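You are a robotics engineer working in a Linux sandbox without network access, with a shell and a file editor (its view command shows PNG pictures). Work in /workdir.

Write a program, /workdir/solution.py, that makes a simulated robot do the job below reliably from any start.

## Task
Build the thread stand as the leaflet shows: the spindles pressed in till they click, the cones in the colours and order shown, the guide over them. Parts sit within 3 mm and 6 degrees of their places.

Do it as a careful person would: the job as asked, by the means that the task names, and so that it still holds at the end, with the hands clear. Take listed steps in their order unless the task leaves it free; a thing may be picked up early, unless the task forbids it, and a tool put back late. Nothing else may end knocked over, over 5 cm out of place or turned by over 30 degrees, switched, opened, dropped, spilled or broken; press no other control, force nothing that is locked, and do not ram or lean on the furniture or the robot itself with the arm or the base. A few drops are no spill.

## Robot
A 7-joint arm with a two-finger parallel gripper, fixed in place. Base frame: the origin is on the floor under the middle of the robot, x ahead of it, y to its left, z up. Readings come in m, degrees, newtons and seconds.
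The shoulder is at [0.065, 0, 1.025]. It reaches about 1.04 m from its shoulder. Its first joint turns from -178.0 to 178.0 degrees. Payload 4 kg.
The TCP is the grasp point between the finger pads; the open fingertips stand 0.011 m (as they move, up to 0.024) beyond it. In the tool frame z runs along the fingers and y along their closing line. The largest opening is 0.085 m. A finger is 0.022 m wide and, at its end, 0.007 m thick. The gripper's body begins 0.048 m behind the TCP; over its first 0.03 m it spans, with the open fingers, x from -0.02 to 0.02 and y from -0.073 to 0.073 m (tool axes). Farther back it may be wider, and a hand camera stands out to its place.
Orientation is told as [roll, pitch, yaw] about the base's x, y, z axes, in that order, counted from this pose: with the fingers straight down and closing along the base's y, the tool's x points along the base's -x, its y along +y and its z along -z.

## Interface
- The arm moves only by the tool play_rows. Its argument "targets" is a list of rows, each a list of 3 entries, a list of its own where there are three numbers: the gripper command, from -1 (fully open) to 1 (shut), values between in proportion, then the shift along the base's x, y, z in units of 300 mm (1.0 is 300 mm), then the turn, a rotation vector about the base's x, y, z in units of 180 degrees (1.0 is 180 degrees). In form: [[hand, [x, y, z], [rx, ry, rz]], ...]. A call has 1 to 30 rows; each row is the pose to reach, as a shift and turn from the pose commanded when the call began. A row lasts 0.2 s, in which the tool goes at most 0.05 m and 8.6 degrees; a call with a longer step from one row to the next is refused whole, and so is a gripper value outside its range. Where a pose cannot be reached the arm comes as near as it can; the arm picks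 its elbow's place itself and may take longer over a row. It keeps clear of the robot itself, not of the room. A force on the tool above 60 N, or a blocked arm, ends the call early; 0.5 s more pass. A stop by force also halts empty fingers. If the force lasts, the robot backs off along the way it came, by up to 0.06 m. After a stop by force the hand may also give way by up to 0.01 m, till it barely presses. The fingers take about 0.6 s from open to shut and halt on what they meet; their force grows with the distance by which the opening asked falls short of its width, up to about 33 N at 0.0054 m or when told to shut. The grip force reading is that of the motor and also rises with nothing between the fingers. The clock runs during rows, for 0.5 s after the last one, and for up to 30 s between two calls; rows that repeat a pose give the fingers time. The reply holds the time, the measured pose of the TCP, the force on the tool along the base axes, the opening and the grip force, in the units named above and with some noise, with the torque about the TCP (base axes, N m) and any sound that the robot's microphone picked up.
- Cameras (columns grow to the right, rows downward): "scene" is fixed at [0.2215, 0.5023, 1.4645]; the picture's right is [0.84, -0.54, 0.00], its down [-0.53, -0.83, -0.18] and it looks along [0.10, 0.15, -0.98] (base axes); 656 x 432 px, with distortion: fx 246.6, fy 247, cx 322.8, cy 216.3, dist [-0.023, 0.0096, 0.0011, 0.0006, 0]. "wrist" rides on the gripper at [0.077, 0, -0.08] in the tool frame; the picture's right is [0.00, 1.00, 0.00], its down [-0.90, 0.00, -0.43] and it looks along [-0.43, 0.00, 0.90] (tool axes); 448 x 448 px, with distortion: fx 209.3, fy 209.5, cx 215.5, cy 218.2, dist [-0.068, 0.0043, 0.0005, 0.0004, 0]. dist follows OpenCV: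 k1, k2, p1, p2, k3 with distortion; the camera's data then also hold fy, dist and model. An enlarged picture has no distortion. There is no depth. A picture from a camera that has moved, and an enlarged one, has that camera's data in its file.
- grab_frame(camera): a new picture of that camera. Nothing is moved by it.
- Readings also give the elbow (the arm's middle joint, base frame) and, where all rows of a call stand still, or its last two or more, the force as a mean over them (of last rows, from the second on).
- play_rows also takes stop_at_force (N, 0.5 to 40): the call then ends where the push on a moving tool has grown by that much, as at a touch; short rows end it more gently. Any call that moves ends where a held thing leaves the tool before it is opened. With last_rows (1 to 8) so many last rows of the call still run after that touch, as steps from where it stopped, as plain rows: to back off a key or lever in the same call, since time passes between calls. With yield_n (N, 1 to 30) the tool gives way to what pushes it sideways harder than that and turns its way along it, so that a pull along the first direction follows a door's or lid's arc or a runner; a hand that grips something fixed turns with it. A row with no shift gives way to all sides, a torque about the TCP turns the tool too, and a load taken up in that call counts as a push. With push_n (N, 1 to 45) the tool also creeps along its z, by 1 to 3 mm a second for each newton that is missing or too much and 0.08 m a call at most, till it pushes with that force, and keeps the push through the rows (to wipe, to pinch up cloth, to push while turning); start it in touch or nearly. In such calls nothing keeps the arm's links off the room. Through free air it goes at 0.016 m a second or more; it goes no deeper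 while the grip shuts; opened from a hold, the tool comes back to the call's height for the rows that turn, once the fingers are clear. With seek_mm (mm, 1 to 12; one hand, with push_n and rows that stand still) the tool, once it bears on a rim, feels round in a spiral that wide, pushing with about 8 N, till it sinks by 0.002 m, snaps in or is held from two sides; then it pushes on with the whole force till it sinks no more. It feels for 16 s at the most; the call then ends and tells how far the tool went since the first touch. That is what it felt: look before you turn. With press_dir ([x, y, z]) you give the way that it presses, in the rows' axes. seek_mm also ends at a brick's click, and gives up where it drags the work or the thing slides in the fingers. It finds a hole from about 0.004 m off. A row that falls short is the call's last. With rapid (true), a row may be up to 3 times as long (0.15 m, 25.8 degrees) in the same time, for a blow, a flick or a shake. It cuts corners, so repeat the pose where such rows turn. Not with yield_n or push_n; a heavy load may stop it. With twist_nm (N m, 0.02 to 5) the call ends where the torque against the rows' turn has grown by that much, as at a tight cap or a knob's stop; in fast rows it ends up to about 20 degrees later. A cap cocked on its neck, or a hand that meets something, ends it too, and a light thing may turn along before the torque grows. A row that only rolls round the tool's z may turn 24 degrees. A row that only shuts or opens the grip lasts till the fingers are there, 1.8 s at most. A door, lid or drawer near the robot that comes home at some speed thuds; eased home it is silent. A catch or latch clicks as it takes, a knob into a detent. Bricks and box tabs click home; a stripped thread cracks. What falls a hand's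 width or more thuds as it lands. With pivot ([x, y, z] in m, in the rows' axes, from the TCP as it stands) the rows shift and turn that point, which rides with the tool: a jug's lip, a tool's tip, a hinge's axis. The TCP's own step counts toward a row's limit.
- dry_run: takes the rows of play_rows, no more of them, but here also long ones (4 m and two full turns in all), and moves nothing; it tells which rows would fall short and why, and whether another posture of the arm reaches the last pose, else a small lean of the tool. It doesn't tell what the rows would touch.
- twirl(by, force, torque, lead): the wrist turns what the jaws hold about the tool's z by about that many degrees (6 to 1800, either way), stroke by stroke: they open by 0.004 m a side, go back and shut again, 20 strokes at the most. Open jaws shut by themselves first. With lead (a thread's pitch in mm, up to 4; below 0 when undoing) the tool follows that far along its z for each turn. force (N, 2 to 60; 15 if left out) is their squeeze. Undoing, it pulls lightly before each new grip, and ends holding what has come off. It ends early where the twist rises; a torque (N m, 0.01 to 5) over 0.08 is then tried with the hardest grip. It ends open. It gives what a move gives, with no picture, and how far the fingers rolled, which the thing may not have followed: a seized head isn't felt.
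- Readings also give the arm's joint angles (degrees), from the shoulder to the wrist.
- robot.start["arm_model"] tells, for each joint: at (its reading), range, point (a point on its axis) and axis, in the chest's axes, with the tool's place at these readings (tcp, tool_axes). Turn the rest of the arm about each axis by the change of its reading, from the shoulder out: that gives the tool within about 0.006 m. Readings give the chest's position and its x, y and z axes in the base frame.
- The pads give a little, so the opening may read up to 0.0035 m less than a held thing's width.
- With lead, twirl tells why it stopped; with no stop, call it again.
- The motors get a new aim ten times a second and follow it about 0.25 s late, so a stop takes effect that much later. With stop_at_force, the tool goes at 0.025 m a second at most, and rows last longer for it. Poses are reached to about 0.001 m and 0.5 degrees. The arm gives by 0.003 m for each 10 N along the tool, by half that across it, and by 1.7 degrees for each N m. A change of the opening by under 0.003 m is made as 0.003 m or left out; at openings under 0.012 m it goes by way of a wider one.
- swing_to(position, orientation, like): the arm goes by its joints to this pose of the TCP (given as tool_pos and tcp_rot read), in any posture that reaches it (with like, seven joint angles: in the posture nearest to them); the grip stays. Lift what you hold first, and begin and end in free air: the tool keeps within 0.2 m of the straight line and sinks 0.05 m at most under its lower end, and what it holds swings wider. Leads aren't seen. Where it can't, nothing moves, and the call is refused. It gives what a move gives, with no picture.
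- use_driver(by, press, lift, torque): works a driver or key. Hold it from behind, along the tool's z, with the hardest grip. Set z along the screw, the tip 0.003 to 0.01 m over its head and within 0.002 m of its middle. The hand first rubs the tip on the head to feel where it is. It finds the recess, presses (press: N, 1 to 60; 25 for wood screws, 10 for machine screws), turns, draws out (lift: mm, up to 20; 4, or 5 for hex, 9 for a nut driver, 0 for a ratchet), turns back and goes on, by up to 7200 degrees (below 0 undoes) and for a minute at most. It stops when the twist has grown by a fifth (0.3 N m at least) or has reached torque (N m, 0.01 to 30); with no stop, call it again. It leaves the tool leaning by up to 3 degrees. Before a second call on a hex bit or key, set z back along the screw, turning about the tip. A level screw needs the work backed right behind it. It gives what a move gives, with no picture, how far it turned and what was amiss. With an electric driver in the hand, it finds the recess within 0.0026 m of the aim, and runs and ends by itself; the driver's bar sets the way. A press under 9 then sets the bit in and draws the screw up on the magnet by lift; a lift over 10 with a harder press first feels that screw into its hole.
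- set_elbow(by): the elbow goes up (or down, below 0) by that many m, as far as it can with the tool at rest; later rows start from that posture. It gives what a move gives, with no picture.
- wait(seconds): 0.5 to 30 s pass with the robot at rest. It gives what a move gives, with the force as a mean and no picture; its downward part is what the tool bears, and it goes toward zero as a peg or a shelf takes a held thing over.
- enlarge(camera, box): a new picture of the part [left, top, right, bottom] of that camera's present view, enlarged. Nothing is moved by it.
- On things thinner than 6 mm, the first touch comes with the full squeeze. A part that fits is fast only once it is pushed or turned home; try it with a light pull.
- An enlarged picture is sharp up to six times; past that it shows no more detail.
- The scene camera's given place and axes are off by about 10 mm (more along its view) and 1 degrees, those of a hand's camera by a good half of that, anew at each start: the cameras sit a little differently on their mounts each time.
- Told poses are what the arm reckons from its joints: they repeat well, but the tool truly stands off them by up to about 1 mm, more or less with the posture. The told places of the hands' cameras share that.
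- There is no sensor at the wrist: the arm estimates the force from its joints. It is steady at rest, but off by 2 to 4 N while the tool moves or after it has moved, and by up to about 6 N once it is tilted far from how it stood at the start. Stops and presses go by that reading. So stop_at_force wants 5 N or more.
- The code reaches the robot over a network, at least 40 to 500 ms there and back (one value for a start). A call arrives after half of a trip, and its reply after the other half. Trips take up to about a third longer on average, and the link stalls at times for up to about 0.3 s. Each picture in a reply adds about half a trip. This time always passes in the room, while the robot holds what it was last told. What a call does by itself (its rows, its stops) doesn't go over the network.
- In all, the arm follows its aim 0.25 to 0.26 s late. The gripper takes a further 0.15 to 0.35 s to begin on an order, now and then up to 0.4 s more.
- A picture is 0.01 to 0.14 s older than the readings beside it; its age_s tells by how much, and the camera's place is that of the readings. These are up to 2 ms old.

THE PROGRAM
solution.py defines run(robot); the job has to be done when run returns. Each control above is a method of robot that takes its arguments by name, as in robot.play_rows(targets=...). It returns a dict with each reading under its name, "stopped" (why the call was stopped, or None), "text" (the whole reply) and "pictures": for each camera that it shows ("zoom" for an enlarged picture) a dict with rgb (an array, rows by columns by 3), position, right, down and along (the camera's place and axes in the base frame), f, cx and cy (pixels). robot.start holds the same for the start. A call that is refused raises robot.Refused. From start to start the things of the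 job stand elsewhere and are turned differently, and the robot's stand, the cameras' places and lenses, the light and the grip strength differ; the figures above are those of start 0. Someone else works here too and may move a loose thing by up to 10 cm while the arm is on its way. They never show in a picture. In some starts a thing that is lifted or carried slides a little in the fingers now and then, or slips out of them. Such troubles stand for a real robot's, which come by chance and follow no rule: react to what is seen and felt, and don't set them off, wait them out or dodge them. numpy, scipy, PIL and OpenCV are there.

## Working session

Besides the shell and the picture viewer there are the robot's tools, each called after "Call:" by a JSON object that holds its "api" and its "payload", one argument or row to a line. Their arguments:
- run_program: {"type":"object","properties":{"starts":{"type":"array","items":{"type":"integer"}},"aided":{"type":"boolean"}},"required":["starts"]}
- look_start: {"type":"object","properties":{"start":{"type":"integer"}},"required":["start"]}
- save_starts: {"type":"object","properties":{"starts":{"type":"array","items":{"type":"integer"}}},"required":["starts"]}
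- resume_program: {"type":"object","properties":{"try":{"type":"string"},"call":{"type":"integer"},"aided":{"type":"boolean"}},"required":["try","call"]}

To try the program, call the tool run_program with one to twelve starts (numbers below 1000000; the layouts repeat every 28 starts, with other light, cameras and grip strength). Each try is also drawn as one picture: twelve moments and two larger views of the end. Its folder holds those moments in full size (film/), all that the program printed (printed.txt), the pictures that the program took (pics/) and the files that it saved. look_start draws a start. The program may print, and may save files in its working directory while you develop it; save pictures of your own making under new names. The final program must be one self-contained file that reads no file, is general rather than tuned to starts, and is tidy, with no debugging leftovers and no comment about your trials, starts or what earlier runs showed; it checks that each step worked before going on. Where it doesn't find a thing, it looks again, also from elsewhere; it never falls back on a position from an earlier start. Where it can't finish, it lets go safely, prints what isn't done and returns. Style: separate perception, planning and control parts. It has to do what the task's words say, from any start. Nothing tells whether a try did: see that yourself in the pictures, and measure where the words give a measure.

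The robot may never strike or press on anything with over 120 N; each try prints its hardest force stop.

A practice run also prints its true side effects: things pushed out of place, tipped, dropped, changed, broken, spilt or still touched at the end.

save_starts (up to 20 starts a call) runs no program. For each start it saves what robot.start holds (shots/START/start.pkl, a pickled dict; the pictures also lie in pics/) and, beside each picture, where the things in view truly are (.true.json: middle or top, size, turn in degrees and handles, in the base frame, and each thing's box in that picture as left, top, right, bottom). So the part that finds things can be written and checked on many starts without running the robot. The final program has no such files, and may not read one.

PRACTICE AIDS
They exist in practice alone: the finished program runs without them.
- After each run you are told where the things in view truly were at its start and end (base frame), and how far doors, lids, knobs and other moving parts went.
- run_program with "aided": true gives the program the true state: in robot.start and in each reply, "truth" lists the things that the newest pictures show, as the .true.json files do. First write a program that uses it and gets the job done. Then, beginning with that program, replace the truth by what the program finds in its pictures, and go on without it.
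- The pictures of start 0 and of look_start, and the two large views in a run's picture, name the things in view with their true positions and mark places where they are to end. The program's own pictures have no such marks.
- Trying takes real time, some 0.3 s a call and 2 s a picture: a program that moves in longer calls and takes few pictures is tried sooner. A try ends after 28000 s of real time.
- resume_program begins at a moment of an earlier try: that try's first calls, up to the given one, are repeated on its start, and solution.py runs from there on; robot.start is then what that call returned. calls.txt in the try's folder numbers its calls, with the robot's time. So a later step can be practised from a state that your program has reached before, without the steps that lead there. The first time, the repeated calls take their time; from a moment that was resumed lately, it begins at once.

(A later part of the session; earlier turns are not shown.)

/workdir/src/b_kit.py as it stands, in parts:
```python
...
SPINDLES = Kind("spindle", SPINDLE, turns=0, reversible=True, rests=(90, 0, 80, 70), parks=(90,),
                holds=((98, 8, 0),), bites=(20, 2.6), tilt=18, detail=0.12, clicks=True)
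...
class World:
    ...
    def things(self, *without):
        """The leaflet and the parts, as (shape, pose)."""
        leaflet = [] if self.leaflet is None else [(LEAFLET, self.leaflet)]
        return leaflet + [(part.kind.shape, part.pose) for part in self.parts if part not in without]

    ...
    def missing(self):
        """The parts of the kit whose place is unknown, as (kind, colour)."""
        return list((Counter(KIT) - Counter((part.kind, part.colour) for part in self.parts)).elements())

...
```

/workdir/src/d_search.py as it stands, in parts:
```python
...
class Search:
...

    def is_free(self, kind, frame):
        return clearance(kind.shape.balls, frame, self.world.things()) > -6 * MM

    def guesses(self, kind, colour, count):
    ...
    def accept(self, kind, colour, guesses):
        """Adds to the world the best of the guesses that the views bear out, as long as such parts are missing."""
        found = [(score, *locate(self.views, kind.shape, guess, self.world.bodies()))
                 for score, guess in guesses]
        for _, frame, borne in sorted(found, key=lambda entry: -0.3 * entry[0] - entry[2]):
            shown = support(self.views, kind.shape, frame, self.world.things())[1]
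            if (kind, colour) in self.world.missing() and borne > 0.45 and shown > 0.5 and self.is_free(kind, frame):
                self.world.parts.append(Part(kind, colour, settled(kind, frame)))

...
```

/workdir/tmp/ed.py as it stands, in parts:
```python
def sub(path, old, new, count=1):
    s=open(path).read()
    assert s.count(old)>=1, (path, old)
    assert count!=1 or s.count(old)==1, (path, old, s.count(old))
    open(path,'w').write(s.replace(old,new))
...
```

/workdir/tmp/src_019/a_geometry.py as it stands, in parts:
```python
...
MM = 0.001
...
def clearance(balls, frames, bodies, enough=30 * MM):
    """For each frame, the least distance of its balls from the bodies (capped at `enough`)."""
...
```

```bash
cd /workdir && cat src/g_job.py; cat harness.py tests.py build.py nt.sh
```

```text
from f_control import *  # LINK

# ======================================================================================================
# The job
# ======================================================================================================

# Viewpoints in the table's frame: the point looked at and the camera's place (mm), and the hand's roll (degrees).
BASE_LOOK = ((0, -30, 0), (0, -70, 440), 0)
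LEAFLET_LOOKS = [((30, 110, 90), (30, -190, 420), 0), ((60, 110, 50), (120, -150, 330), 0)]
SIDE_LOOKS = [((-250, -40, 20), (-290, -70, 360), 60), ((0, -70, 0), (150, -200, 240), 0),
              ((170, -50, 0), (260, -90, 300), -70)]
CORNER_LOOKS = [((280, -140, 0), (240, -150, 330), 0), ((290, 130, 0), (300, 20, 330), 0),
                ((-280, 130, 20), (-270, -10, 340), 0), ((-280, -140, 20), (-250, -170, 330), 0)]
STAND_LOOKS = [((0, -15, 120), (-110, -260, 380), 0), ((0, -15, 120), (150, -250, 380), 0)]


class Job:
    """Runs the steps of the leaflet, and starts a step afresh after each setback."""
    MOST_IDLE = 24          # steps in a row that bring no further part into its place
    MOST_MISSES = 3         # setbacks with a part in the hand, before it is put down and taken anew
    CENTRED = 1.8           # how far off its spindle a cone may seem to stand when it is let go, mm
    STILL_CENTRED = 3.0     # the same when the whole stand is seen from afar

    def __init__(self, robot):
        self.arm = Arm(robot)
        self.hand, self.eyes = Hand(self.arm), Eyes(robot, self.arm)
        self.world = self.planner = None
        self.first_views = []     # those of the survey
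        self.held = None          # the load while a part is in the hand
        self.gripped = None       # that part's pose in the tool's frame when it was gripped, or after a slide
        self.bound_for = None     # the seat that it is meant for
        self.misses = 0           # the setbacks since it was taken
        self.lost_at = None       # where a missing part was last known
        self.goal = None          # the tool pose at which a part is being taken or left
        self.inspected = False    # whether the stand has been looked over since it last changed

    # Getting about

    @property
    def load(self):
        return self.held or Load(max(self.arm.width, self.arm.opening))

    def try_going(self, tool):
        way = self.planner.route(self.arm.joints, self.arm.aim, tool, self.load)
        if way:
            self.planner.failed.append(tool)    # until it is reached
            self.arm.move(way[0])
            self.planner.failed.pop()
        return bool(way)

    def go(self, tool):
        if not self.try_going(tool):
            raise Setback("there is no free way for the arm")

    def rise(self, height):
        """Goes straight up as far toward a height as the arm can."""
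        arm = self.arm
        for share in (1, 0.6, 0.3):
            higher = shifted(arm.aim, UP * share * max(height - arm.aim[2, 3], 10 * MM))
            if arm.kinematics.follow(arm.joints, arm.kinematics.sweep([arm.aim, higher])) is not None:
                arm.move([higher])
                return

    def repose(self):
        """Brings the empty hand high over the table and the arm into its best posture."""
        arm, (hub, joints) = self.arm, self.planner.hub()
        cramped, arm.held_up = arm.held_up or arm.kinematics.freedom(arm.joints).min() < 1, False
        if not (cramped and self.planner.is_aloft(arm.aim)) and not self.try_going(hub):
            self.rise(hub[2, 3])
            if not self.planner.is_aloft(arm.aim):
                raise Setback("the arm can't get clear of the work")
        if np.abs(arm.joints - joints).max() > 8 * DEG:
            arm.swing(hub, joints)

    def go_to_any(self, tools):
        """Goes to one of the first tool poses that it can reach, if need be from its best posture, and returns it."""
        for tool in tools[:6]:
            if self.try_going(tool):
                return tool
        self.repose()
        return next((tool for tool in tools[:30] if self.try_going(tool)), None)

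    def looks(self, stations, subject=None):
        """Views from those of the viewpoints that the arm can get to; enlarged to hold the subject's points, if any."""
        views, self.arm.opening = [], FULL_WIDTH
        for aim, eye, roll in stations:
            aim, eye = apply(self.world.table, np.array([aim, eye]) * MM)
            if self.go_to_any(self.planner.viewpoints(aim, eye, roll * DEG, self.eyes.mount)) is not None:
                views.append(self.eyes.look() if subject is None else self.eyes.look_closely(subject))
        return views

    # Finding things

    def first_sight_of_base(self):
        """The base's rough pose; the arm is turned aside if it doesn't show."""
        start = self.arm.joints
        for aside in (0, -25, -50, 15):
            if aside:
                joints = start + np.eye(7)[0] * aside * DEG
                self.arm.swing(shifted(self.arm.kinematics.forward(joints)[0], UP * 100 * MM), joints)
            for look in (self.eyes.look_from_above, self.eyes.look):
                base = find_base(look())
                if base is not None:
                    return base
        raise Setback("the base is nowhere to be seen")

    def read_leaflet(self, views):
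        """Finds the leaflet and returns the order of the cones in it; the views that it takes join the given ones."""
        world = self.world
        for station in LEAFLET_LOOKS:
            views += self.looks([station])
            world.leaflet = find_leaflet(views, world.base)
            if world.leaflet is not None:
                close = self.eyes.look_closely(on_leaflet(world.leaflet, rectangle((-30, 130), (10, 110), 0)))
                order = read_cone_order(close, world.leaflet)
                if order:
                    return order
        raise Setback("the leaflet can't be read")

    def survey(self):
        """Finds the base, reads the leaflet, corrects the hand camera's mount and finds the parts."""
        base = self.first_sight_of_base()
        world = self.world = World(base, base)
        self.planner = Planner(self.arm.kinematics, world)
        self.repose()
        views = self.looks([BASE_LOOK])
        if not track_base(views, world, (15, 15, 15, 1, 1, 2)):
            raise Setback("the hand's camera doesn't see the base")
        world.table = world.base
        order = self.read_leaflet(views)
        views += self.looks(SIDE_LOOKS)
        base = calibrate(views, world.base)
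        world.table = world.base = pose(base[:3, 3], axes_from(UP, base[:3, 0]))
        leaflet = find_leaflet(views, world.base)
        world.leaflet = world.leaflet if leaflet is None else leaflet
        self.eyes.camera.white = paper_white(views, world.leaflet)
        Search(views, world).find_missing()
        if world.missing():
            Search(views + self.looks(CORNER_LOOKS), world).find_missing()
        world.seats, self.first_views = stand_seats(order), views[::-1]

    def forget(self, part):
        self.lost_at = part.middle
        self.world.parts.remove(part)
        self.world.unseat(part)

    def looks_again(self):
        """Views from where those of the survey were taken, each with its forerunner."""
        views, self.arm.opening = [], FULL_WIDTH
        for earlier in self.first_views:
            if self.go_to_any([earlier.tool]) is not None:
                views.append(self.eyes.look())
                views[-1].earlier = earlier
        return views

    def search_rounds(self):
        """Views for a search: round where a part was lost, as in the survey, and of the table's corners."""
        if self.lost_at is not None and (SPINDLES, "steel") not in self.world.missing():
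            spot = apply(inverse(self.world.table), self.lost_at) / MM * (1, 1, 0)
            yield self.looks([(spot, spot + (x, -70, 330), roll) for x, roll in ((-90, 30), (90, -30))])
        yield self.looks_again()
        yield self.looks(CORNER_LOOKS)

    def search(self):
        """Looks for missing parts, from ever more places."""
        world, views = self.world, []
        for more in self.search_rounds():
            for view in more:
                for part in vanished(view, world):
                    self.forget(part)
            views += more
            Search(views, world).find_missing()
            if not world.missing():
                break
        self.lost_at = None

    # Moving a part

    def plan(self, parts, seats):
        """The best transfer that the arm can carry out, from its present posture or from its best one."""
        hub, best_joints = self.planner.hub()
        for way in self.planner.options(parts, seats):
            if self.planner.rehearse(self.arm.joints, self.arm.aim, way):
                return way
            if self.planner.rehearse(best_joints, hub, way):
                self.repose()
                return way
        self.forget(parts[0])
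        raise Setback(f"there is no way to take the {seats[0].kind.name}")

    def approach(self, way):
        """Goes to a part, makes sure that it and its neighbours are still there, and returns the tool pose to take it."""
        part, expected = way.part, way.part.pose
        self.go(raised(way.take, -HOVER))
        views = self.eyes.look_at(part.kind, part.pose)
        gone = [] if relocate(views, self.world, part) else [part]
        gone += [other for other in vanished(views[0], self.world) if other is not part]
        for other in gone:
            self.forget(other)
        tool = part.pose @ inverse(expected) @ way.take
        if gone or np.linalg.norm((tool - way.take)[:3, 3]) > 7 * MM:
            self.goal = None
            raise Setback("a part isn't where it was")
        return tool

    def take(self, way):
        """Picks a part up, and sees how it lies in the hand before it leaves its place."""
        arm, part, load = self.arm, way.part, way.load
        arm.opening = opening = min(way.grip.width + way.opening, FULL_WIDTH)
        self.goal = way.take
        tool = self.approach(way)
        self.hand.grip(tool, way.grip.width)
        self.held, self.bound_for, self.misses = load, way.seat, 0
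        expected = shifted(arm.pose @ load.held, -UP * self.hand.height_over(tool))
        views = self.eyes.look_at(part.kind, expected)
        load.held = self.gripped = locate_gripped(views, part.kind.shape, expected, self.world.bodies(part))
        part.pose = views[-1].tool @ load.held
        self.world.unseat(part)
        self.hand.lift(way.lift, opening)

    def places_for(self, part):
        """Sets of seats for the held part, the most wanted first; the last is where it came from."""
        if self.misses < self.MOST_MISSES:
            yield [self.bound_for]
            yield [seat for seat in self.world.next_seats() if seat.takes(part)]
        yield self.planner.parkings(part)
        yield [self.planner.parking(part, part.pose)]

    def choose_seat(self):
        """Where to leave the held part, and the tool's pose there."""
        for seats in self.places_for(self.held.part):
            found = self.planner.delivery(self.arm.joints, self.arm.aim, self.held, seats)
            if found:
                return found
        raise Setback("there is no place to leave the part")

    def measure_load(self, views):
        """Sees how the part lies in the hand, and returns how far that is from what was thought."""
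        load, shape = self.held, self.held.part.kind.shape
        held = locate_in_hand(views, shape, self.gripped)
        if held is None:
            raise Setback("the part doesn't show in the hand")
        for view in views:
            view.covers.append((shape, view.tool @ held))
        if shape.travel(self.gripped, held) > 3 * MM:
            self.gripped = held
        slide, load.held = shape.travel(load.held, held), held
        return slide

    def carry(self):
        """Brings the held part over its seat, and looks at it and at the base there."""
        load = self.held
        for _ in range(3):
            self.bound_for, self.goal = self.choose_seat()
            self.go(shifted(self.goal, UP * (self.bound_for.entry + LIFT)))
            views = self.eyes.look_at(load.part.kind, self.arm.pose @ load.held)
            if self.measure_load(views) < 15 * MM:
                track_base(views[:1], self.world, (3, 3, 2, 0.1, 0.1, 1), load.part)
                return
        raise Setback("the part keeps sliding in the fingers")

    def sight(self, seat):
        """Measures the held part and the seat's mouth together, from two places."""
        world, load, shape = self.world, self.held, seat.kind.shape
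        leave = self.planner.aligned(self.arm.aim, load, seat)
        end = shape.corners[np.linalg.norm(shape.corners, axis=1) < 115 * MM]
        mouth = world.mouth_of(seat) + heading(np.arange(4) * np.pi / 2) * 14 * MM
        views = []
        for tool in self.planner.sights(load, leave, seat, self.eyes.from_pose):
            self.go(tool)
            points = np.vstack([apply(self.arm.pose @ load.held, end), mouth])
            views.append(self.eyes.look_closely(points, seat.kind.detail * MM))
        views.append(self.eyes.look())
        self.measure_load(views)
        if not locate_mouth(views, world, seat, load.part) and not self.misses:
            raise Setback(f"the seat of the {seat.name} doesn't show clearly")

    def check(self, seat, views, slack):
        """Makes sure that a seat's part sits right; if it doesn't, it counts as loose or as missing."""
        part = seat.part
        frame, borne = locate_seated(views, self.world, part)
        if borne < 0.4:
            self.forget(part)
            raise Setback(f"the {seat.name} isn't in its seat")
        if not sits_right(self.world, seat, frame, slack + 0.4 * seat.amiss):
            self.world.unseat(part)
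            part.pose, seat.amiss = frame, seat.amiss + 1
            raise Setback(f"the {seat.name} doesn't sit right")
        if part.kind is MASTS:
            part.pose = frame

    def release(self, place):
        """Lets go of the held part, which then stands at a pose, and returns views of it."""
        load, self.held, self.goal = self.held, None, None
        load.part.pose = place
        self.hand.let_go(load.width + OPEN_TO_LEAVE)
        return self.eyes.look_at(load.part.kind, place)

    def bring_over(self, seat):
        """Lines the held part up just over a seat, and returns the tool pose at which it will be home."""
        leave = self.planner.aligned(self.arm.aim, self.held, seat)
        self.go(shifted(leave, UP * (seat.entry + OVER)))
        return leave

    def fit(self, seat):
        load = self.held
        self.sight(seat)
        self.hand.insert(self.bring_over(seat), seat, load.held[:3, 3], tries=1 + 6 * self.misses)
        seat.part, seat.pressed, self.inspected = load.part, self.arm.clicked, False
        views = self.release(self.world.place_of(seat))
        if not seat.pressed:
            self.check(seat, views, self.CENTRED)
        self.planner.failed, self.planner.parked = [], 0

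    def park(self, seat):
        load = self.held
        self.hand.lower(self.bring_over(seat), seat.entry, np.zeros(3))
        self.planner.parked += 1
        if not relocate(self.release(self.arm.pose @ load.held), self.world, load.part):
            self.forget(load.part)
            raise Setback(f"the {seat.name} isn't where it was left")

    def deliver(self):
        """Puts the held part into its seat, or down on a free place, and checks that it is there."""
        self.carry()
        (self.fit if self.bound_for in self.world.seats else self.park)(self.bound_for)

    def press_home(self, seat):
        """Presses a part that stands in its seat, but hasn't clicked, with the fingertips."""
        self.arm.opening, tools = 0, self.planner.pressings(seat.part)
        above = self.go_to_any(shifted(tools, UP * 2 * GAP))
        seat.pressed = above is not None and self.hand.press(shifted(above, -UP * 2 * GAP))
        if not seat.pressed:
            self.forget(seat.part)
            raise Setback(f"the {seat.name} can't be pressed home")

    # The whole

    def take_stock(self):
        """After a setback: gives things time to come to rest, and notes whether the part has left the hand."""
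        if self.arm.held_up:
            self.lost_at = self.arm.pose[:3, 3]
        if self.goal is not None:
            self.planner.failed.append(self.goal)
            self.goal = None
        if self.held is None:
            return
        self.misses += 1
        self.arm.wait(1)
        if not self.arm.holds:
            if self.arm.held_width is not None:
                self.held.part.pose = self.arm.pose @ self.held.held
                self.forget(self.held.part)
            self.held = self.arm.held_width = None

    def inspect(self):
        """Looks the stand over, and empties the seats whose parts don't sit right."""
        world = self.world
        shown = [seat for seat in world.seats if seat.part is not None and seat.kind in (CONES, MASTS, GUIDES)]
        bodies = [(BASE, world.base)] + [(seat.kind.shape, seat.part.pose) for seat in shown]
        views = self.looks(STAND_LOOKS, np.vstack([apply(frame, shape.corners) for shape, frame in bodies]))
        if not track_base(views, world, (3, 3, 2, 0.1, 0.1, 1)):
            raise Setback("the stand doesn't show")
        for seat in shown:
            self.check(seat, views, self.STILL_CENTRED)
        self.inspected = True

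    def advance(self):
        """Does the next thing that is due. Returns whether there is more to do."""
        world = self.world
        if world is None or not world.seats:
            self.survey()
        elif self.held is not None:
            self.deliver()
        elif self.arm.held_up:
            self.repose()
        elif self.lost_at is not None:
            self.search()
        elif unpressed := [seat for seat in world.seats if seat.part is not None and not seat.done]:
            self.press_home(unpressed[0])
        elif not self.inspected and all(seat.kind is MASTS for seat in world.next_seats()):
            self.inspect()
        elif seats := world.next_seats():
            parts = [part for part in world.loose() if any(seat.takes(part) for seat in seats)]
            if not parts:
                self.search()
                raise Setback(f"no {seats[0].name} is at hand")
            self.take(self.plan(parts, seats))
        else:
            return False
        return True

    def build(self):
        """Goes on until the stand is built, or until it no longer makes any progress."""
        idle = best = 0
        while idle < self.MOST_IDLE:
            try:
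                if not self.advance():
                    return
            except Setback as setback:
                print(f"Setback: {setback}")
                self.take_stock()
            placed = sum(seat.done for seat in self.world.seats) if self.world else 0
            idle, best = (0, placed) if placed > best else (idle + 1, best)

    def put_down(self):
        """Leaves the held part on a free place, or else on whatever is under it."""
        self.misses = self.MOST_MISSES
        try:
            self.deliver()
        except Setback:
            if self.arm.holds:
                self.arm.feel(self.arm.aim, -UP, creep(self.hand.height_over(self.world.table)), Hand.TOUCH)
                self.hand.let_go(self.arm.width + OPEN_TO_LEAVE)
            self.held = self.arm.held_width = None

    def withdraw(self):
        """Empties the hand and takes it clear of the work."""
        try:
            if self.held is not None:
                self.put_down()
            if self.planner is not None:
                self.repose()
        except Setback as setback:
            print(f"The hand isn't clear: {setback}")

    def report(self):
        if self.world is None or not self.world.seats:
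            return "Nothing is built, as the kit and its leaflet couldn't be made out."
        undone = [seat.name for seat in self.world.seats if not seat.done]
        return f"Not in place: {', '.join(undone)}." if undone else "The thread stand is built."


def run(robot):
    job = Job(robot)
    job.build()
    job.withdraw()
    print(job.report())
import pickle as _pk, time as _tm, traceback as _tb
NOTES=[]; _R=[None]
def _note(text):
    r=_R[0]; NOTES.append('%4d %s'%(len(r.log) if r else -1,text))
def _f(T):
    s=step_of(T); return '[%s]'%' '.join('%.1f'%x for x in np.r_[s[:3]/MM,s[3:]/DEG])
_SH={id(k.shape):k.name for k in (SPINDLES,HOLDERS,CONES,MASTS,GUIDES)}; _SH.update({id(BASE):'base',id(LEAFLET):'leaflet'})
_locate=locate
def locate(views,shape,guess,covers=(),starts=()):
    import sys
    frame,borne=_locate(views,shape,guess,covers,starts); who=sys._getframe(1).f_code.co_name
    if who not in('accept','find_base','calibrate','<listcomp>') and not (who=='vanished' and borne>.5):
        _note('  %s %s %.2f d%s'%(who,_SH.get(id(shape)),borne,_f(inverse(guess.about)@frame@inverse(guess.frame)@guess.about)))
    return frame,borne
def _wrap(cls,name,show):
    old=getattr(cls,name)
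    def new(self,*a,**k):
        try: out=old(self,*a,**k)
        except Setback as e: _note('%s SETBACK %s'%(name,e)); raise
        _note('%s %s'%(name,show(self,out,*a,**k))); return out
    setattr(cls,name,new)
_b=lambda job,T:_f(inverse(job.world.base)@T)
_wrap(Job,'plan',lambda s,w,*a:'%s %s c%.1f o%d take%s leave%s %s'%(w.part.colour,w.part.kind.name,w.cost,w.opening,_b(s,w.take),_b(s,w.leave),'' if w.seat in s.world.seats else 'PARK'))
_parts=lambda s,*a:' '.join('%s%s%s'%(p.colour[:3],p.kind.name[0],_b(s,p.pose)) for p in s.world.loose())+' missing %s'%[(k.name,c) for k,c in s.world.missing()]
_wrap(Job,'survey',lambda s,o:'base %s mount %s order %s '%(_f(s.world.base),_f(s.eyes.camera.mount),[x.colour for x in s.world.seats[8:12]])+_parts(s))
_wrap(Job,'search',_parts); _wrap(Job,'repose',lambda s,o:np.degrees(s.arm.joints).round())
_wrap(Job,'take',lambda s,o,w:'width %.1f'%s.arm.width); _wrap(Job,'deliver',lambda s,o:'done'); _wrap(Job,'inspect',lambda s,o:'ok')
_st=lambda s,T:'off %s F %s %s'%(_f(pose((s.arm.pose-T)[:3,3],s.arm.pose[:3,:3]@T[:3,:3].T)),s.arm.force.round(1),'CLICK' if s.arm.clicked else '')
_wrap(Hand,'lower',lambda s,o,T,*a:_st(s,T)+' '+str(s.arm.stopped)[:20]); _wrap(Hand,'insert',lambda s,o,T,*a,**k:_st(s,T)); _wrap(Hand,'press',lambda s,o,T:str(o))
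_sr=sits_right
def sits_right(world,seat,frame,slack):
    ok=_sr(world,seat,frame,slack); _note('  sits %s %s %s'%(seat.name,_f(inverse(world.place_of(seat))@frame),ok)); return ok
_wrap(Job,'measure_load',lambda s,o,v:'%.1f w%.1f'%(o/MM,s.arm.width))
class Logged:
    def __init__(s,robot):
        s._r=robot; s.start=robot.start; s.Refused=robot.Refused; s.log=[]; s.t0=_tm.time()
    def __getattr__(s,name):
        def call(**kw):
            o=getattr(s._r,name)(**kw); s.log.append((name,kw,o,_tm.time()-s.t0))
            if len(s.log)%60==0: s.save()
            if o.get('heard'): _note('  heard %s F %s'%(o['heard'],o.get('wrist_force')))
            if o.get('stopped') and ('stop_at_force' not in kw or 'the force on' not in o['stopped']): _note('  stopped %s'%o['stopped'])
            return o
        return call
    def save(s):
        _pk.dump((dict(s.start),s.log),open('log.pkl','wb')); open('notes.txt','w').write('\n'.join(NOTES)+'\n')
_run=run
def run(robot):
    r=_R[0]=Logged(robot); NOTES.clear()
    try: _run(r)
    except Exception: print(_tb.format_exc())
    finally:
        r.save(); print('calls',len(r.log),'real %.0f'%(_tm.time()-r.t0),'sim',max([o.get('time_s',0) for _,_,o,_ in r.log]+[0]))
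_TEST={}
def _near(r,p): return np.abs(np.array(r.start['tool_pos'])-p).max()<0.0015
_ins=Hand.insert
def _insert(self,tool,seat,foot,tries):
    if _TEST.get('short') and seat.kind.clicks and _TEST['short'].pop(0):
        _note('TEST short'); self.arm.clicked=False
        self.arm.feel(shifted(tool,UP*(seat.entry+OVER)),-UP,creep(seat.entry+OVER-6*MM),7); return
    return _ins(self,tool,seat,foot,tries)
Hand.insert=_insert
_carry=Job.carry
def _dropping(self):
    k=self.held.part.kind.name
    if k in _TEST.get('drop',[]):
        _TEST['drop'].remove(k); _note('TEST drop '+k)
        leave=self.choose_seat()[1]
        way=self.planner.route(self.arm.joints,self.arm.aim,shifted(leave,UP*(self.bound_for.entry+LIFT)),self.held)
        tools=self.arm.kinematics.sweep([self.arm.aim]+list(way[0]),eased=True)
        self.arm.play(tools[:max(1,int(len(tools)*_TEST['at']))])
        self.arm.opening=FULL_WIDTH; hw,self.arm.held_width=self.arm.held_width,None
        self.arm.play(np.array([self.arm.aim]*4)); self.arm.held_width=hw; self.arm.opening=0
        self.arm.play(np.array([self.arm.aim]*2))
    return _carry(self)
Job.carry=_dropping
_take=Job.take
def _watch(self,way):
    _take(self,way)
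    if way.grip.cost>5:
        for _ in range(2):
            self.arm.wait(2); _note('WATCH'); self.measure_load(self.eyes.look_at(way.part.kind,self.arm.pose@self.held.held))
Job.take=_watch
_run2=run
def run(robot):
    _TEST.clear()
    for p,t in _CASES:
        if _near(robot,p): _TEST.update(copy.deepcopy(t)); print('test',t)
    _run2(robot)
_CASES=[((0.3263, 0.3237, 1.0465),dict(short=[0,1,1]+[0]*20,drop=['cone holder','mast'],at=0.5)),
        ((0.433, 0.1548, 1.0778),dict(drop=['spindle','cone','guide'],at=0.5))]
import sys,glob,re
parts=[open(f).read() for f in sorted(glob.glob('/workdir/src/[a-z]_*.py'))]
text='\n\n'.join(re.sub(r'^from \w+ import \*  # LINK\n\n*','',p,flags=re.M) for p in parts)
for extra in sys.argv[1:]: text+='\n\n'+open(extra).read()
open('/workdir/solution.py','w').write(text); compile(text,'solution.py','exec'); print(len(text.splitlines()),'lines')
#!/bin/bash
# nt.sh RUN from to [width]: notes between call numbers
awk -v a=$2 -v b=$3 '$1>=a && $1<=b' runs/$1/notes.txt | cut -c1-${4:-170}
```

```bash
cd /workdir/tmp && cat ed.py && cat > e60.py <<'EOF'
from ed import *
sub(D,'''    def is_free(self, kind, frame):
        return clearance(kind.shape.balls, frame, self.world.things()) > -6 * MM
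''','''    def is_free(self, kind, frame, overlap=6 * MM):
        return clearance(kind.shape.balls, frame, self.world.things()) > -overlap
''')
sub(D,'''            if (kind, colour) in self.world.missing() and borne > 0.45 and shown > 0.5 and self.is_free(kind, frame):
''','''            free = self.is_free(kind, frame, (3 if kind is SPINDLES else 6) * MM)
            if (kind, colour) in self.world.missing() and borne > 0.45 and shown > 0.5 and free:
''')
EOF
python3 e60.py && cd .. && python3 build.py harness.py tests.py && cat tmp/t15.py | head -40 && cat tmp/t24.py | head -40; ls runs | tail -20
```

```text
def sub(path, old, new, count=1):
    s=open(path).read()
    assert s.count(old)>=1, (path, old)
    assert count!=1 or s.count(old)==1, (path, old, s.count(old))
    open(path,'w').write(s.replace(old,new))
def between(path,a,b,new):
    s=open(path).read(); i=s.index(a); j=s.index(b,i); open(path,'w').write(s[:i]+new+s[j:])
A,B,C,D,E,F,G=['/workdir/src/%s.py'%n for n in ('a_geometry','b_kit','c_vision','d_search','e_planning','f_control','g_job')]
2334 lines
from dv import *
for f in SURVEYS[int(sys.argv[1]):int(sys.argv[2])]:
    st,w0,first,raws,zooms=scene_of(f); t0=time.time()
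    lf=find_leaflet(raws,w0.base); first.camera.white=paper_white(raws,lf)
    print(f[14:-8],end='')
    w=World(w0.base,w0.base,lf); s=Search(raws,w); tt=[]
    s.find_missing(); tt=[time.time()-t0]
    txt=[]
    for p in w.parts:
        q=min([q for q in w0.parts if q.kind is p.kind and q.colour==p.colour],key=lambda q:np.linalg.norm(q.middle-p.middle))
        ang=angle_between(p.pose[:3,2],q.pose[:3,2])/DEG
        if p.kind.reversible: ang=min(ang,180-ang)
        e=np.linalg.norm(q.middle-p.middle)/MM
        if e>3 or ang>4: txt.append('%s%s %.2f/%.2f %.0f,%.0f'%('!!' if e>4 or ang>5 else '',p.colour[:3]+p.kind.name[0],*support(raws,p.kind.shape,p.pose,w.bodies(p)),e,ang))
    print('   ',' | '.join(txt),'MISSING' if w.missing() else '',[(k.name,c) for k,c in w.missing()],'%.0fs'%sum(tt))
from t22 import *
import e_planning
# why does the arm fail to follow?
old=Kinematics.follow
def follow(self,joints,tools):
    r=old(self,joints,tools)
    if r is None:
        least=np.minimum(self.freedom(joints)-.1,1)
        for tool in tools:
            step=self.toward(joints,tool); joints=joints+step; joints=joints+self.toward(joints,tool)
            if (self.freedom(joints)<least).any(): CNT[int(np.argmin(self.freedom(joints)-least))]+=1; break
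            if np.abs(step).max()>28*DEG: CNT['step%d'%np.abs(step).argmax()]+=1; break
    return r
Kinematics.follow=follow

for f in [f for n in sys.argv[1:] for f in SURVEYS if f.endswith('start'+n+'/log.pkl')]:
    CNT=Counter(); st,w,first,raws,zooms=scene_of(f)
    print(f[14:-8],' | '.join(x for x in plan_all(st,w) if not x.startswith('stes')),dict(CNT),flush=True)
013_start7
013_start8
013_start9
014_start5
014_start7
015_start1
015_start3
016_start0
016_start1
016_start14
016_start6
017_start3
018_start0
018_start14
018_start27
018_start6
019_start0
019_start1
019_start2
019_start27
```

```bash
cd /workdir && (timeout 550 ./py tmp/t15.py 0 14 > tmp/o1.txt 2>&1 & timeout 550 ./py tmp/t15.py 14 30 > tmp/o2.txt 2>&1; wait); cat tmp/o1.txt tmp/o2.txt
```

```text
012_start0      [] 16s
012_start18      [] 16s
012_start22      [] 17s
012_start6    !!bluc 0.85/1.00 4,0  [] 18s
013_start1      [] 18s
013_start10      [] 18s
013_start11      [] 17s
013_start14      [] 16s
013_start2      [] 16s
013_start27    blac 0.81/1.00 4,0  [] 16s
013_start3    !!redc 0.82/0.95 6,2  [] 16s
013_start4    blac 0.82/0.90 4,2  [] 16s
013_start8     MISSING [('cone', 'white')] 16s
013_start9      [] 16s
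```

Call:
{"api": "run_program", "payload": {
  "starts": [2,5,7,9,14,18,22,8],
  "aided": true
}}

```text
start 2: the program ran to its end; ended at 1003 s after 403 calls; force stops 0; side effects: none; picture: runs/020_start2/film.png
truly, at the start (base frame, m): cone holder middle [0.424, 0.337, 0.77], turned -45.0 degrees; white thread cone middle [0.11, 0.75, 0.805], turned -105.0 degrees; cone holder middle [0.486, 0.275, 0.77], turned -45.0 degrees; red thread cone middle [0.263, 0.773, 0.805], turned -45.0 degrees; cone holder middle [0.495, 0.407, 0.77], turned -45.0 degrees; yellow thread cone middle [0.146, 0.623, 0.805], turned -68.0 degrees; cone holder middle [0.572, 0.306, 0.77], turned -52.0 degrees; blue thread cone middle [0.055, 0.666, 0.805], turned 127.0 degrees; mast middle [0.328, 0.54, 0.764], turned -131.0 degrees; thread guide middle [0.275, 0.487, 0.77], turned -45.0 degrees; spindle middle [0.543, 0.494, 0.805], turned -45.0 degrees; spindle middle [0.573, 0.463, 0.805], turned -45.0 degrees; spindle middle [0.604, 0.433, 0.805], turned -45.0 degrees; spindle middle [0.634, 0.403, 0.805], turned -45.0 degrees
truly, at the end (base frame, m): cone holder middle [0.409, 0.569, 0.788], turned 1.0 degrees; white thread cone middle [0.304, 0.674, 0.827], turned -105.0 degrees; cone holder middle [0.357, 0.621, 0.788], turned -69.0 degrees; red thread cone middle [0.356, 0.62, 0.827], turned -40.0 degrees; cone holder middle [0.461, 0.517, 0.788], turned -34.0 degrees; yellow thread cone middle [0.409, 0.569, 0.827], turned 35.0 degrees; cone holder middle [0.304, 0.674, 0.788], turned -65.0 degrees; blue thread cone middle [0.461, 0.516, 0.827], turned 128.0 degrees; mast middle [0.418, 0.63, 0.888], turned 45.0 degrees; thread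 guide middle [0.398, 0.61, 1.001], turned -45.0 degrees; spindle middle [0.409, 0.569, 0.81], turned -39.0 degrees; spindle middle [0.356, 0.621, 0.81], turned -23.0 degrees; thread stand job board middle [0.338, 0.55, 0.758], turned -45.0 degrees; thread stand base middle [0.393, 0.606, 0.773], turned -45.0 degrees
test {'drop': ['spindle', 'cone', 'guide'], 'at': 0.5}
Setback: the part slipped out of the fingers
Setback: the part slipped out of the fingers
Setback: a part isn't where it was
Setback: the part slipped out of the fingers
The thread stand is built.
calls 403 real 4875 sim 1002.6

start 5: the program ran to its end; ended at 830 s after 357 calls; force stops 0; side effects: none; picture: runs/020_start5/film.png
truly, at the start (base frame, m): cone holder middle [0.394, 0.206, 0.77], turned 148.0 degrees; white thread cone middle [0.003, 0.611, 0.805], turned -117.0 degrees; cone holder middle [0.448, 0.13, 0.77], turned 105.0 degrees; red thread cone middle [0.228, 0.667, 0.805], turned -45.0 degrees; cone holder middle [0.459, 0.301, 0.77], turned -45.0 degrees; yellow thread cone middle [0.1, 0.487, 0.805], turned -20.0 degrees; cone holder middle [0.542, 0.233, 0.77], turned -36.0 degrees; blue thread cone middle [0.161, 0.6, 0.805], turned -45.0 degrees; mast middle [0.293, 0.434, 0.764], turned -131.0 degrees; thread guide middle [0.239, 0.381, 0.77], turned -45.0 degrees; spindle middle [0.508, 0.388, 0.805], turned -45.0 degrees; spindle middle [0.538, 0.357, 0.805], turned -45.0 degrees; spindle middle [0.568, 0.327, 0.805], turned -45.0 degrees; spindle middle [0.599, 0.297, 0.805], turned -45.0 degrees
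truly, at the end (base frame, m): cone holder middle [0.374, 0.463, 0.788], turned 82.0 degrees; white thread cone middle [0.268, 0.567, 0.827], turned -111.0 degrees; cone holder middle [0.321, 0.515, 0.788], turned -176.0 degrees; red thread cone middle [0.321, 0.515, 0.827], turned -50.0 degrees; cone holder middle [0.426, 0.411, 0.788], turned -50.0 degrees; yellow thread cone middle [0.374, 0.463, 0.827], turned -20.0 degrees; cone holder middle [0.269, 0.568, 0.788], turned -15.0 degrees; blue thread cone middle [0.426, 0.411, 0.827], turned -39.0 degrees; mast middle [0.383, 0.524, 0.888], turned 135.0 degrees; thread guide middle [0.363, 0.504, 1.001], turned -45.0 degrees; spindle middle [0.425, 0.41, 0.81], turned -45.0 degrees; thread stand base middle [0.358, 0.499, 0.773], turned -45.0 degrees; thread stand job board middle [0.302, 0.444, 0.758], turned -45.0 degrees; thread stand leaflet middle [0.461, 0.659, 0.873], turned -45.0 degrees; green thread cone middle [0.136, 0.695, 0.805], turned -45.0 degrees
Setback: the part slipped out of the fingers
Setback: the part slipped out of the fingers
The thread stand is built.
calls 357 real 3932 sim 829.6

start 7: the program ran to its end; ended at 784 s after 346 calls; force stops 0; side effects: none; picture: runs/020_start7/film.png
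truly, at the start (base frame, m): cone holder middle [0.366, 0.27, 0.77], turned -148.0 degrees; white thread cone middle [-0.045, 0.641, 0.805], turned -134.0 degrees; cone holder middle [0.445, 0.15, 0.766], turned -150.0 degrees; red thread cone middle [0.045, 0.658, 0.805], turned 140.0 degrees; cone holder middle [0.424, 0.337, 0.77], turned -45.0 degrees; yellow thread cone middle [0.055, 0.564, 0.805], turned -45.0 degrees; cone holder middle [0.486, 0.274, 0.77], turned -45.0 degrees; blue thread cone middle [0.194, 0.79, 0.796], turned 98.0 degrees; mast middle [0.257, 0.47, 0.764], turned -131.0 degrees; thread guide middle [0.204, 0.416, 0.77], turned -45.0 degrees; spindle middle [0.472, 0.423, 0.805], turned -45.0 degrees; spindle middle [0.503, 0.392, 0.805], turned -45.0 degrees; spindle middle [0.533, 0.362, 0.805], turned -45.0 degrees; spindle middle [0.564, 0.332, 0.805], turned -45.0 degrees; green thread cone middle [0.101, 0.73, 0.805], turned -45.0 degrees; thread stand job board middle [0.267, 0.479, 0.758], turned -45.0 degrees
truly, at the end (base frame, m): cone holder middle [0.338, 0.498, 0.788], turned -88.0 degrees; white thread cone middle [0.233, 0.603, 0.827], turned -136.0 degrees; cone holder middle [0.286, 0.551, 0.788], turned -179.0 degrees; red thread cone middle [0.285, 0.55, 0.827], turned 140.0 degrees; cone holder middle [0.233, 0.602, 0.788], turned -30.0 degrees; yellow thread cone middle [0.338, 0.498, 0.827], turned -43.0 degrees; cone holder middle [0.39, 0.446, 0.788], turned -45.0 degrees; blue thread cone middle [0.39, 0.445, 0.827], turned 105.0 degrees; mast middle [0.348, 0.559, 0.888], turned -135.0 degrees; thread guide middle [0.327, 0.54, 1.001], turned -45.0 degrees; spindle middle [0.39, 0.446, 0.81], turned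 -45.0 degrees; spindle middle [0.286, 0.55, 0.81], turned -45.0 degrees; thread stand job board middle [0.267, 0.479, 0.758], turned -45.0 degrees; thread stand base middle [0.322, 0.535, 0.773], turned -45.0 degrees; thread stand leaflet middle [0.504, 0.608, 0.873], turned -46.0 degrees
Setback: the part slipped out of the fingers
The thread stand is built.
calls 346 real 3742 sim 784.2

start 9: the program ran to its end; ended at 948 s after 374 calls; force stops 0; side effects: none; picture: runs/020_start9/film.png
truly, at the start (base frame, m): cone holder middle [0.409, 0.262, 0.77], turned 81.0 degrees; white thread cone middle [0.097, 0.656, 0.805], turned -45.0 degrees; cone holder middle [0.486, 0.204, 0.77], turned -45.0 degrees; red thread cone middle [0.301, 0.842, 0.761], turned 120.0 degrees; cone holder middle [0.495, 0.337, 0.77], turned -45.0 degrees; yellow thread cone middle [0.091, 0.561, 0.805], turned -36.0 degrees; cone holder middle [0.678, 0.377, 0.765], turned -96.0 degrees; blue thread cone middle [0.177, 0.622, 0.805], turned 42.0 degrees; mast middle [0.328, 0.47, 0.764], turned -132.0 degrees; thread guide middle [0.275, 0.416, 0.77], turned -45.0 degrees; spindle middle [0.543, 0.423, 0.805], turned -45.0 degrees; spindle middle [0.573, 0.393, 0.805], turned -45.0 degrees; spindle middle [0.604, 0.362, 0.805], turned -45.0 degrees; spindle middle [0.634, 0.332, 0.805], turned -45.0 degrees; thread stand job board middle [0.338, 0.48, 0.758], turned -45.0 degrees; thread stand base middle [0.393, 0.535, 0.773], turned -45.0 degrees
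truly, at the end (base frame, m): cone holder middle [0.408, 0.499, 0.788], turned 140.0 degrees; white thread cone middle [0.303, 0.603, 0.827], turned -46.0 degrees; cone holder middle [0.356, 0.55, 0.788], turned -76.0 degrees; red thread cone middle [0.356, 0.55, 0.827], turned -103.0 degrees; cone holder middle [0.46, 0.446, 0.788], turned -53.0 degrees; yellow thread cone middle [0.409, 0.498, 0.827], turned -39.0 degrees; cone holder middle [0.304, 0.603, 0.788], turned -97.0 degrees; blue thread cone middle [0.461, 0.446, 0.827], turned 36.0 degrees; mast middle [0.418, 0.56, 0.888], turned 45.0 degrees; thread guide middle [0.398, 0.54, 1.001], turned -45.0 degrees; spindle middle [0.461, 0.446, 0.81], turned -45.0 degrees; spindle middle [0.409, 0.498, 0.81], turned -45.0 degrees; spindle middle [0.356, 0.55, 0.81], turned -45.0 degrees; thread stand job board middle [0.338, 0.48, 0.758], turned -45.0 degrees; thread stand base middle [0.393, 0.535, 0.773], turned -45.0 degrees; thread stand leaflet middle [0.525, 0.659, 0.873], turned -43.0 degrees
Setback: a part isn't where it was
Setback: the robot refused a move (it found no way there; nothing moved)
The thread stand is built.
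calls 373 real 4569 sim 947.9

start 14: the program did not end by itself; ended at 185 s after 73 calls; force stops 0; side effects: cones spindle1 is still touched; picture: runs/020_start14/film.png
truly, at the start (base frame, m): cone holder middle [0.325, 0.238, 0.77], turned -25.0 degrees; white thread cone middle [-0.055, 0.692, 0.805], turned 4.0 degrees; cone holder middle [0.373, 0.149, 0.766], turned -16.0 degrees; red thread cone middle [0.104, 0.767, 0.805], turned 167.0 degrees; cone holder middle [0.353, 0.337, 0.77], turned -45.0 degrees; yellow thread cone middle [-0.076, 0.571, 0.805], turned -14.0 degrees; cone holder middle [0.416, 0.275, 0.77], turned -45.0 degrees; blue thread cone middle [0.015, 0.601, 0.805], turned -45.0 degrees; mast middle [0.186, 0.47, 0.764], turned -130.0 degrees; thread guide middle [0.161, 0.381, 0.768], turned -44.0 degrees; spindle middle [0.401, 0.423, 0.805], turned -45.0 degrees; spindle middle [0.432, 0.393, 0.805], turned -45.0 degrees; spindle middle [0.462, 0.362, 0.805], turned -45.0 degrees; spindle middle [0.493, 0.332, 0.805], turned -45.0 degrees; green thread cone middle [0.03, 0.73, 0.805], turned -45.0 degrees; thread stand job board middle [0.196, 0.479, 0.758], turned -45.0 degrees
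truly, at the end (base frame, m): cone holder middle [0.325, 0.238, 0.77], turned -25.0 degrees; white thread cone middle [-0.055, 0.692, 0.805], turned 4.0 degrees; cone holder middle [0.373, 0.149, 0.766], turned -16.0 degrees; red thread cone middle [0.104, 0.767, 0.805], turned 167.0 degrees; cone holder middle [0.353, 0.337, 0.77], turned -45.0 degrees; yellow thread cone middle [-0.076, 0.571, 0.805], turned -14.0 degrees; cone holder middle [0.416, 0.275, 0.77], turned -45.0 degrees; blue thread cone middle [0.015, 0.601, 0.805], turned -45.0 degrees; mast middle [0.186, 0.47, 0.764], turned -130.0 degrees; thread guide middle [0.161, 0.381, 0.768], turned -44.0 degrees; spindle middle [0.401, 0.423, 0.805], turned -45.0 degrees; spindle middle [0.267, 0.498, 0.828], turned -45.0 degrees; spindle middle [0.215, 0.55, 0.81], turned -45.0 degrees; spindle middle [0.162, 0.603, 0.81], turned -45.0 degrees; thread stand base middle [0.252, 0.535, 0.773], turned -45.0 degrees; thread stand job board middle [0.196, 0.48, 0.758], turned -45.0 degrees

start 18: the program ran to its end; ended at 802 s after 362 calls; force stops 0; side effects: none; picture: runs/020_start18/film.png
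truly, at the start (base frame, m): cone holder middle [0.286, 0.381, 0.77], turned 51.0 degrees; white thread cone middle [-0.043, 0.748, 0.805], turned 30.0 degrees; cone holder middle [0.374, 0.294, 0.77], turned -138.0 degrees; red thread cone middle [0.157, 0.808, 0.805], turned -45.0 degrees; cone holder middle [0.411, 0.476, 0.77], turned -140.0 degrees; yellow thread cone middle [0.02, 0.67, 0.805], turned -45.0 degrees; cone holder middle [0.454, 0.368, 0.77], turned 71.0 degrees; blue thread cone middle [0.102, 0.74, 0.805], turned 133.0 degrees; mast middle [0.222, 0.576, 0.764], turned -131.0 degrees; thread guide middle [0.167, 0.554, 0.757], turned -45.0 degrees; spindle middle [0.437, 0.529, 0.805], turned -45.0 degrees; spindle middle [0.467, 0.499, 0.805], turned -45.0 degrees; spindle middle [0.498, 0.468, 0.805], turned -45.0 degrees; spindle middle [0.528, 0.438, 0.805], turned -45.0 degrees
truly, at the end (base frame, m): cone holder middle [0.303, 0.604, 0.788], turned 96.0 degrees; white thread cone middle [0.197, 0.708, 0.827], turned 30.0 degrees; cone holder middle [0.198, 0.709, 0.788], turned 177.0 degrees; red thread cone middle [0.25, 0.656, 0.827], turned -8.0 degrees; cone holder middle [0.355, 0.552, 0.788], turned -140.0 degrees; yellow thread cone middle [0.303, 0.604, 0.827], turned -44.0 degrees; cone holder middle [0.251, 0.657, 0.788], turned 36.0 degrees; blue thread cone middle [0.354, 0.552, 0.827], turned 133.0 degrees; mast middle [0.312, 0.666, 0.888], turned 135.0 degrees; thread guide middle [0.292, 0.646, 1.001], turned -45.0 degrees; spindle middle [0.355, 0.552, 0.81], turned -45.0 degrees; spindle middle [0.302, 0.604, 0.81], turned -45.0 degrees; spindle middle [0.25, 0.656, 0.81], turned -45.0 degrees; thread stand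 job board middle [0.232, 0.586, 0.758], turned -45.0 degrees; thread stand base middle [0.287, 0.641, 0.773], turned -45.0 degrees
Setback: the hand met something on its way to the part
Setback: the hand met something on its way to the part
Setback: the hand met something on its way to the part
The thread stand is built.
calls 362 real 3965 sim 802.3

start 22: the program did not end by itself; ended at 385 s after 141 calls; force stops 0; side effects: none; picture: runs/020_start22/film.png
truly, at the start (base frame, m): cone holder middle [0.702, 0.036, 0.77], turned -11.0 degrees; white thread cone middle [0.741, -0.462, 0.805], turned 105.0 degrees; cone holder middle [0.704, 0.209, 0.766], turned 130.0 degrees; red thread cone middle [0.453, -0.44, 0.795], turned 83.0 degrees; cone holder middle [0.587, 0.099, 0.77], turned -54.0 degrees; yellow thread cone middle [0.738, -0.38, 0.805], turned -169.0 degrees; cone holder middle [0.59, 0.213, 0.766], turned -24.0 degrees; blue thread cone middle [0.57, -0.36, 0.805], turned 40.0 degrees; mast middle [0.636, -0.15, 0.764], turned 3.0 degrees; thread guide middle [0.711, -0.15, 0.77], turned 90.0 degrees; spindle middle [0.517, 0.035, 0.805], turned 90.0 degrees; spindle middle [0.517, 0.078, 0.805], turned 90.0 degrees; spindle middle [0.517, 0.121, 0.805], turned 90.0 degrees; spindle middle [0.517, 0.164, 0.805], turned 90.0 degrees; thread stand leaflet middle [0.364, -0.087, 0.873], turned 90.0 degrees
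truly, at the end (base frame, m): cone holder middle [0.702, 0.036, 0.77], turned -11.0 degrees; white thread cone middle [0.741, -0.462, 0.805], turned 105.0 degrees; cone holder middle [0.56, -0.261, 0.788], turned 130.0 degrees; red thread cone middle [0.453, -0.44, 0.795], turned 83.0 degrees; cone holder middle [0.587, 0.099, 0.77], turned -54.0 degrees; yellow thread cone middle [0.738, -0.38, 0.805], turned -169.0 degrees; cone holder middle [0.59, 0.213, 0.766], turned -24.0 degrees; blue thread cone middle [0.57, -0.36, 0.805], turned 40.0 degrees; mast middle [0.636, -0.15, 0.764], turned 3.0 degrees; thread guide middle [0.711, -0.15, 0.77], turned 90.0 degrees; spindle middle [0.559, -0.039, 0.81], turned 75.0 degrees; spindle middle [0.559, -0.113, 0.81], turned 90.0 degrees; spindle middle [0.559, -0.187, 0.81], turned 102.0 degrees; spindle middle [0.559, -0.261, 0.81], turned 90.0 degrees; thread stand base middle [0.544, -0.15, 0.773], turned 90.0 degrees; thread stand job board middle [0.622, -0.15, 0.758], turned 90.0 degrees
Setback: the part slipped out of the fingers

start 8: the program ran to its end; ended at 716 s after 307 calls; force stops 0; side effects: none; picture: runs/020_start8/film.png
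truly, at the start (base frame, m): cone holder middle [0.269, 0.362, 0.77], turned 98.0 degrees; white thread cone middle [-0.077, 0.685, 0.805], turned -119.0 degrees; cone holder middle [0.381, 0.241, 0.768], turned -105.0 degrees; red thread cone middle [0.122, 0.773, 0.805], turned -45.0 degrees; cone holder middle [0.406, 0.357, 0.77], turned -148.0 degrees; yellow thread cone middle [0.008, 0.642, 0.805], turned 159.0 degrees; cone holder middle [0.504, 0.478, 0.765], turned -115.0 degrees; blue thread cone middle [0.055, 0.706, 0.805], turned -45.0 degrees; mast middle [0.186, 0.54, 0.764], turned -131.0 degrees; thread guide middle [0.133, 0.487, 0.77], turned -45.0 degrees; spindle middle [0.401, 0.494, 0.805], turned -45.0 degrees; spindle middle [0.432, 0.463, 0.805], turned -45.0 degrees; spindle middle [0.462, 0.433, 0.805], turned -45.0 degrees; spindle middle [0.493, 0.403, 0.805], turned -45.0 degrees
truly, at the end (base frame, m): cone holder middle [0.163, 0.674, 0.788], turned 153.0 degrees; white thread cone middle [0.162, 0.672, 0.827], turned -124.0 degrees; cone holder middle [0.267, 0.568, 0.788], turned -148.0 degrees; red thread cone middle [0.215, 0.62, 0.827], turned -39.0 degrees; cone holder middle [0.215, 0.621, 0.788], turned -96.0 degrees; yellow thread cone middle [0.329, 0.334, 0.771], turned 50.0 degrees; cone holder middle [0.32, 0.517, 0.788], turned -102.0 degrees; blue thread cone middle [0.32, 0.516, 0.827], turned -44.0 degrees; mast middle [0.186, 0.54, 0.764], turned -131.0 degrees; thread guide middle [0.133, 0.487, 0.77], turned -45.0 degrees; spindle middle [0.267, 0.569, 0.81], turned -45.0 degrees; spindle middle [0.215, 0.621, 0.81], turned -45.0 degrees; spindle middle [0.162, 0.673, 0.81], turned -45.0 degrees; thread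 stand job board middle [0.196, 0.55, 0.758], turned -45.0 degrees; thread stand base middle [0.252, 0.605, 0.773], turned -45.0 degrees; thread stand leaflet middle [0.386, 0.735, 0.873], turned -45.0 degrees
Setback: the part slipped out of the fingers
Setback: there is no place to leave the part
Setback: there is no place to leave the part
Setback: there is no place to leave the part
Setback: there is no place to leave the part
Setback: there is no place to leave the part
Setback: there is no place to leave the part
Setback: there is no place to leave the part
Setback: there is no place to leave the part
Setback: there is no place to leave the part
Setback: there is no place to leave the part
Setback: there is no place to leave the part
Setback: there is no place to leave the part
Setback: there is no place to leave the part
Setback: there is no place to leave the part
Setback: there is no place to leave the part
Setback: there is no place to leave the part
Setback: there is no place to leave the part
Setback: there is no place to leave the part
Setback: there is no place to leave the part
Setback: there is no place to leave the part
Setback: there is no place to leave the part
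Setback: there is no place to leave the part
Setback: there is no place to leave the part
Not in place: yellow cone, white mast, teal guide.
calls 307 real 3818 sim 715.9
```

```bash
cd /workdir && for s in 14 22; do echo == $s; ls -la runs/020_start$s; cat runs/020_start$s/printed.txt; tail -8 runs/020_start$s/calls.txt | cut -c1-250; tail -5 runs/020_start$s/notes.txt | cut -c1-200; done; free -m; dmesg 2>/dev/null | tail; df -h /workdir
```

```text
== 14
total 21852
drwxr-xr-x  4 agent agent     4096 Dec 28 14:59 .
drwxr-xr-x 51 agent agent     4096 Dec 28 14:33 ..
-rw-r--r--  1 agent agent     1458 Jan  1  1970 calls.txt
drwxr-xr-x  2 agent agent     4096 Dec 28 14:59 film
-rw-r--r--  1 agent agent  1644420 Jan  1  1970 film.png
-rw-r--r--  1 agent agent 20579361 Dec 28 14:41 log.pkl
-rw-r--r--  1 agent agent     2637 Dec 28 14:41 notes.txt
drwxr-xr-x  2 agent agent     4096 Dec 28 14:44 pics
-rw-r--r--  1 agent agent        0 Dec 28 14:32 printed.txt
-rw-r--r--  1 agent agent   120406 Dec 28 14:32 solution.py
66 143.9 s grab_frame
67 144.1 s enlarge
68 146.3 s play_rows
69 146.4 s enlarge
70 149.7 s play_rows
71 151.4 s enlarge
72 154.1 s grab_frame
73 185.4 s play_rows
  53 lower off [-0.1 -0.0 0.7 0.0 -0.1 0.1] F [-2.2 -1.  -0.6] CLICK stopped in row 8: th
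  53 insert off [-0.1 -0.0 0.7 0.0 -0.1 0.1] F [-2.2 -1.  -0.6] CLICK
  56 deliver done
  56 plan steel spindle c0.1 o20 take[231.3 25.0 109.7 -62.2 -150.7 -9.8] leave[39.7 -17.7 114.9 -62.4 -150.7 -9.9] 
  59   relocate spindle 0.77 d[0.0 0.1 0.4 -0.0 -0.2 -0.0]
== 22
total 38448
drwxr-xr-x  4 agent agent     4096 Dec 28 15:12 .
drwxr-xr-x 51 agent agent     4096 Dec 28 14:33 ..
-rw-r--r--  1 agent agent     2923 Jan  1  1970 calls.txt
drwxr-xr-x  2 agent agent     4096 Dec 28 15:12 film
-rw-r--r--  1 agent agent  1561393 Jan  1  1970 film.png
-rw-r--r--  1 agent agent 37646423 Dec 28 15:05 log.pkl
-rw-r--r--  1 agent agent     5094 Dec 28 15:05 notes.txt
drwxr-xr-x  2 agent agent     4096 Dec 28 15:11 pics
-rw-r--r--  1 agent agent       45 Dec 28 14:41 printed.txt
-rw-r--r--  1 agent agent   120406 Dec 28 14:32 solution.py
Setback: the part slipped out of the fingers
134 356.2 s enlarge
135 358.1 s play_rows
136 358.7 s enlarge
137 359.5 s grab_frame
138 362.4 s play_rows
139 369.2 s play_rows
140 372.1 s play_rows
141 384.8 s grab_frame
 116 measure_load 0.1 w7.9
 116   track_base base 0.88 d[-0.1 0.0 0.0 -0.0 0.0 -0.0]
 118   heard snap F [0.4, 0.3, 0.8]
 118 lower off [0.3 0.0 0.9 0.1 0.0 -0.1] F [0.4 0.3 0.8] CLICK stopped in row 8: th
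 118 insert off [0.3 0.0 0.9 0.1 0.0 -0.1] F [0.4 0.3 0.8] CLICK
               total        used        free      shared  buff/cache   available
Mem:            3984         352        3427          13         431        3632
Swap:              0           0           0
Filesystem      Size  Used Avail Use% Mounted on
/dev/vda        252G  4.6G   77G   6% /
```

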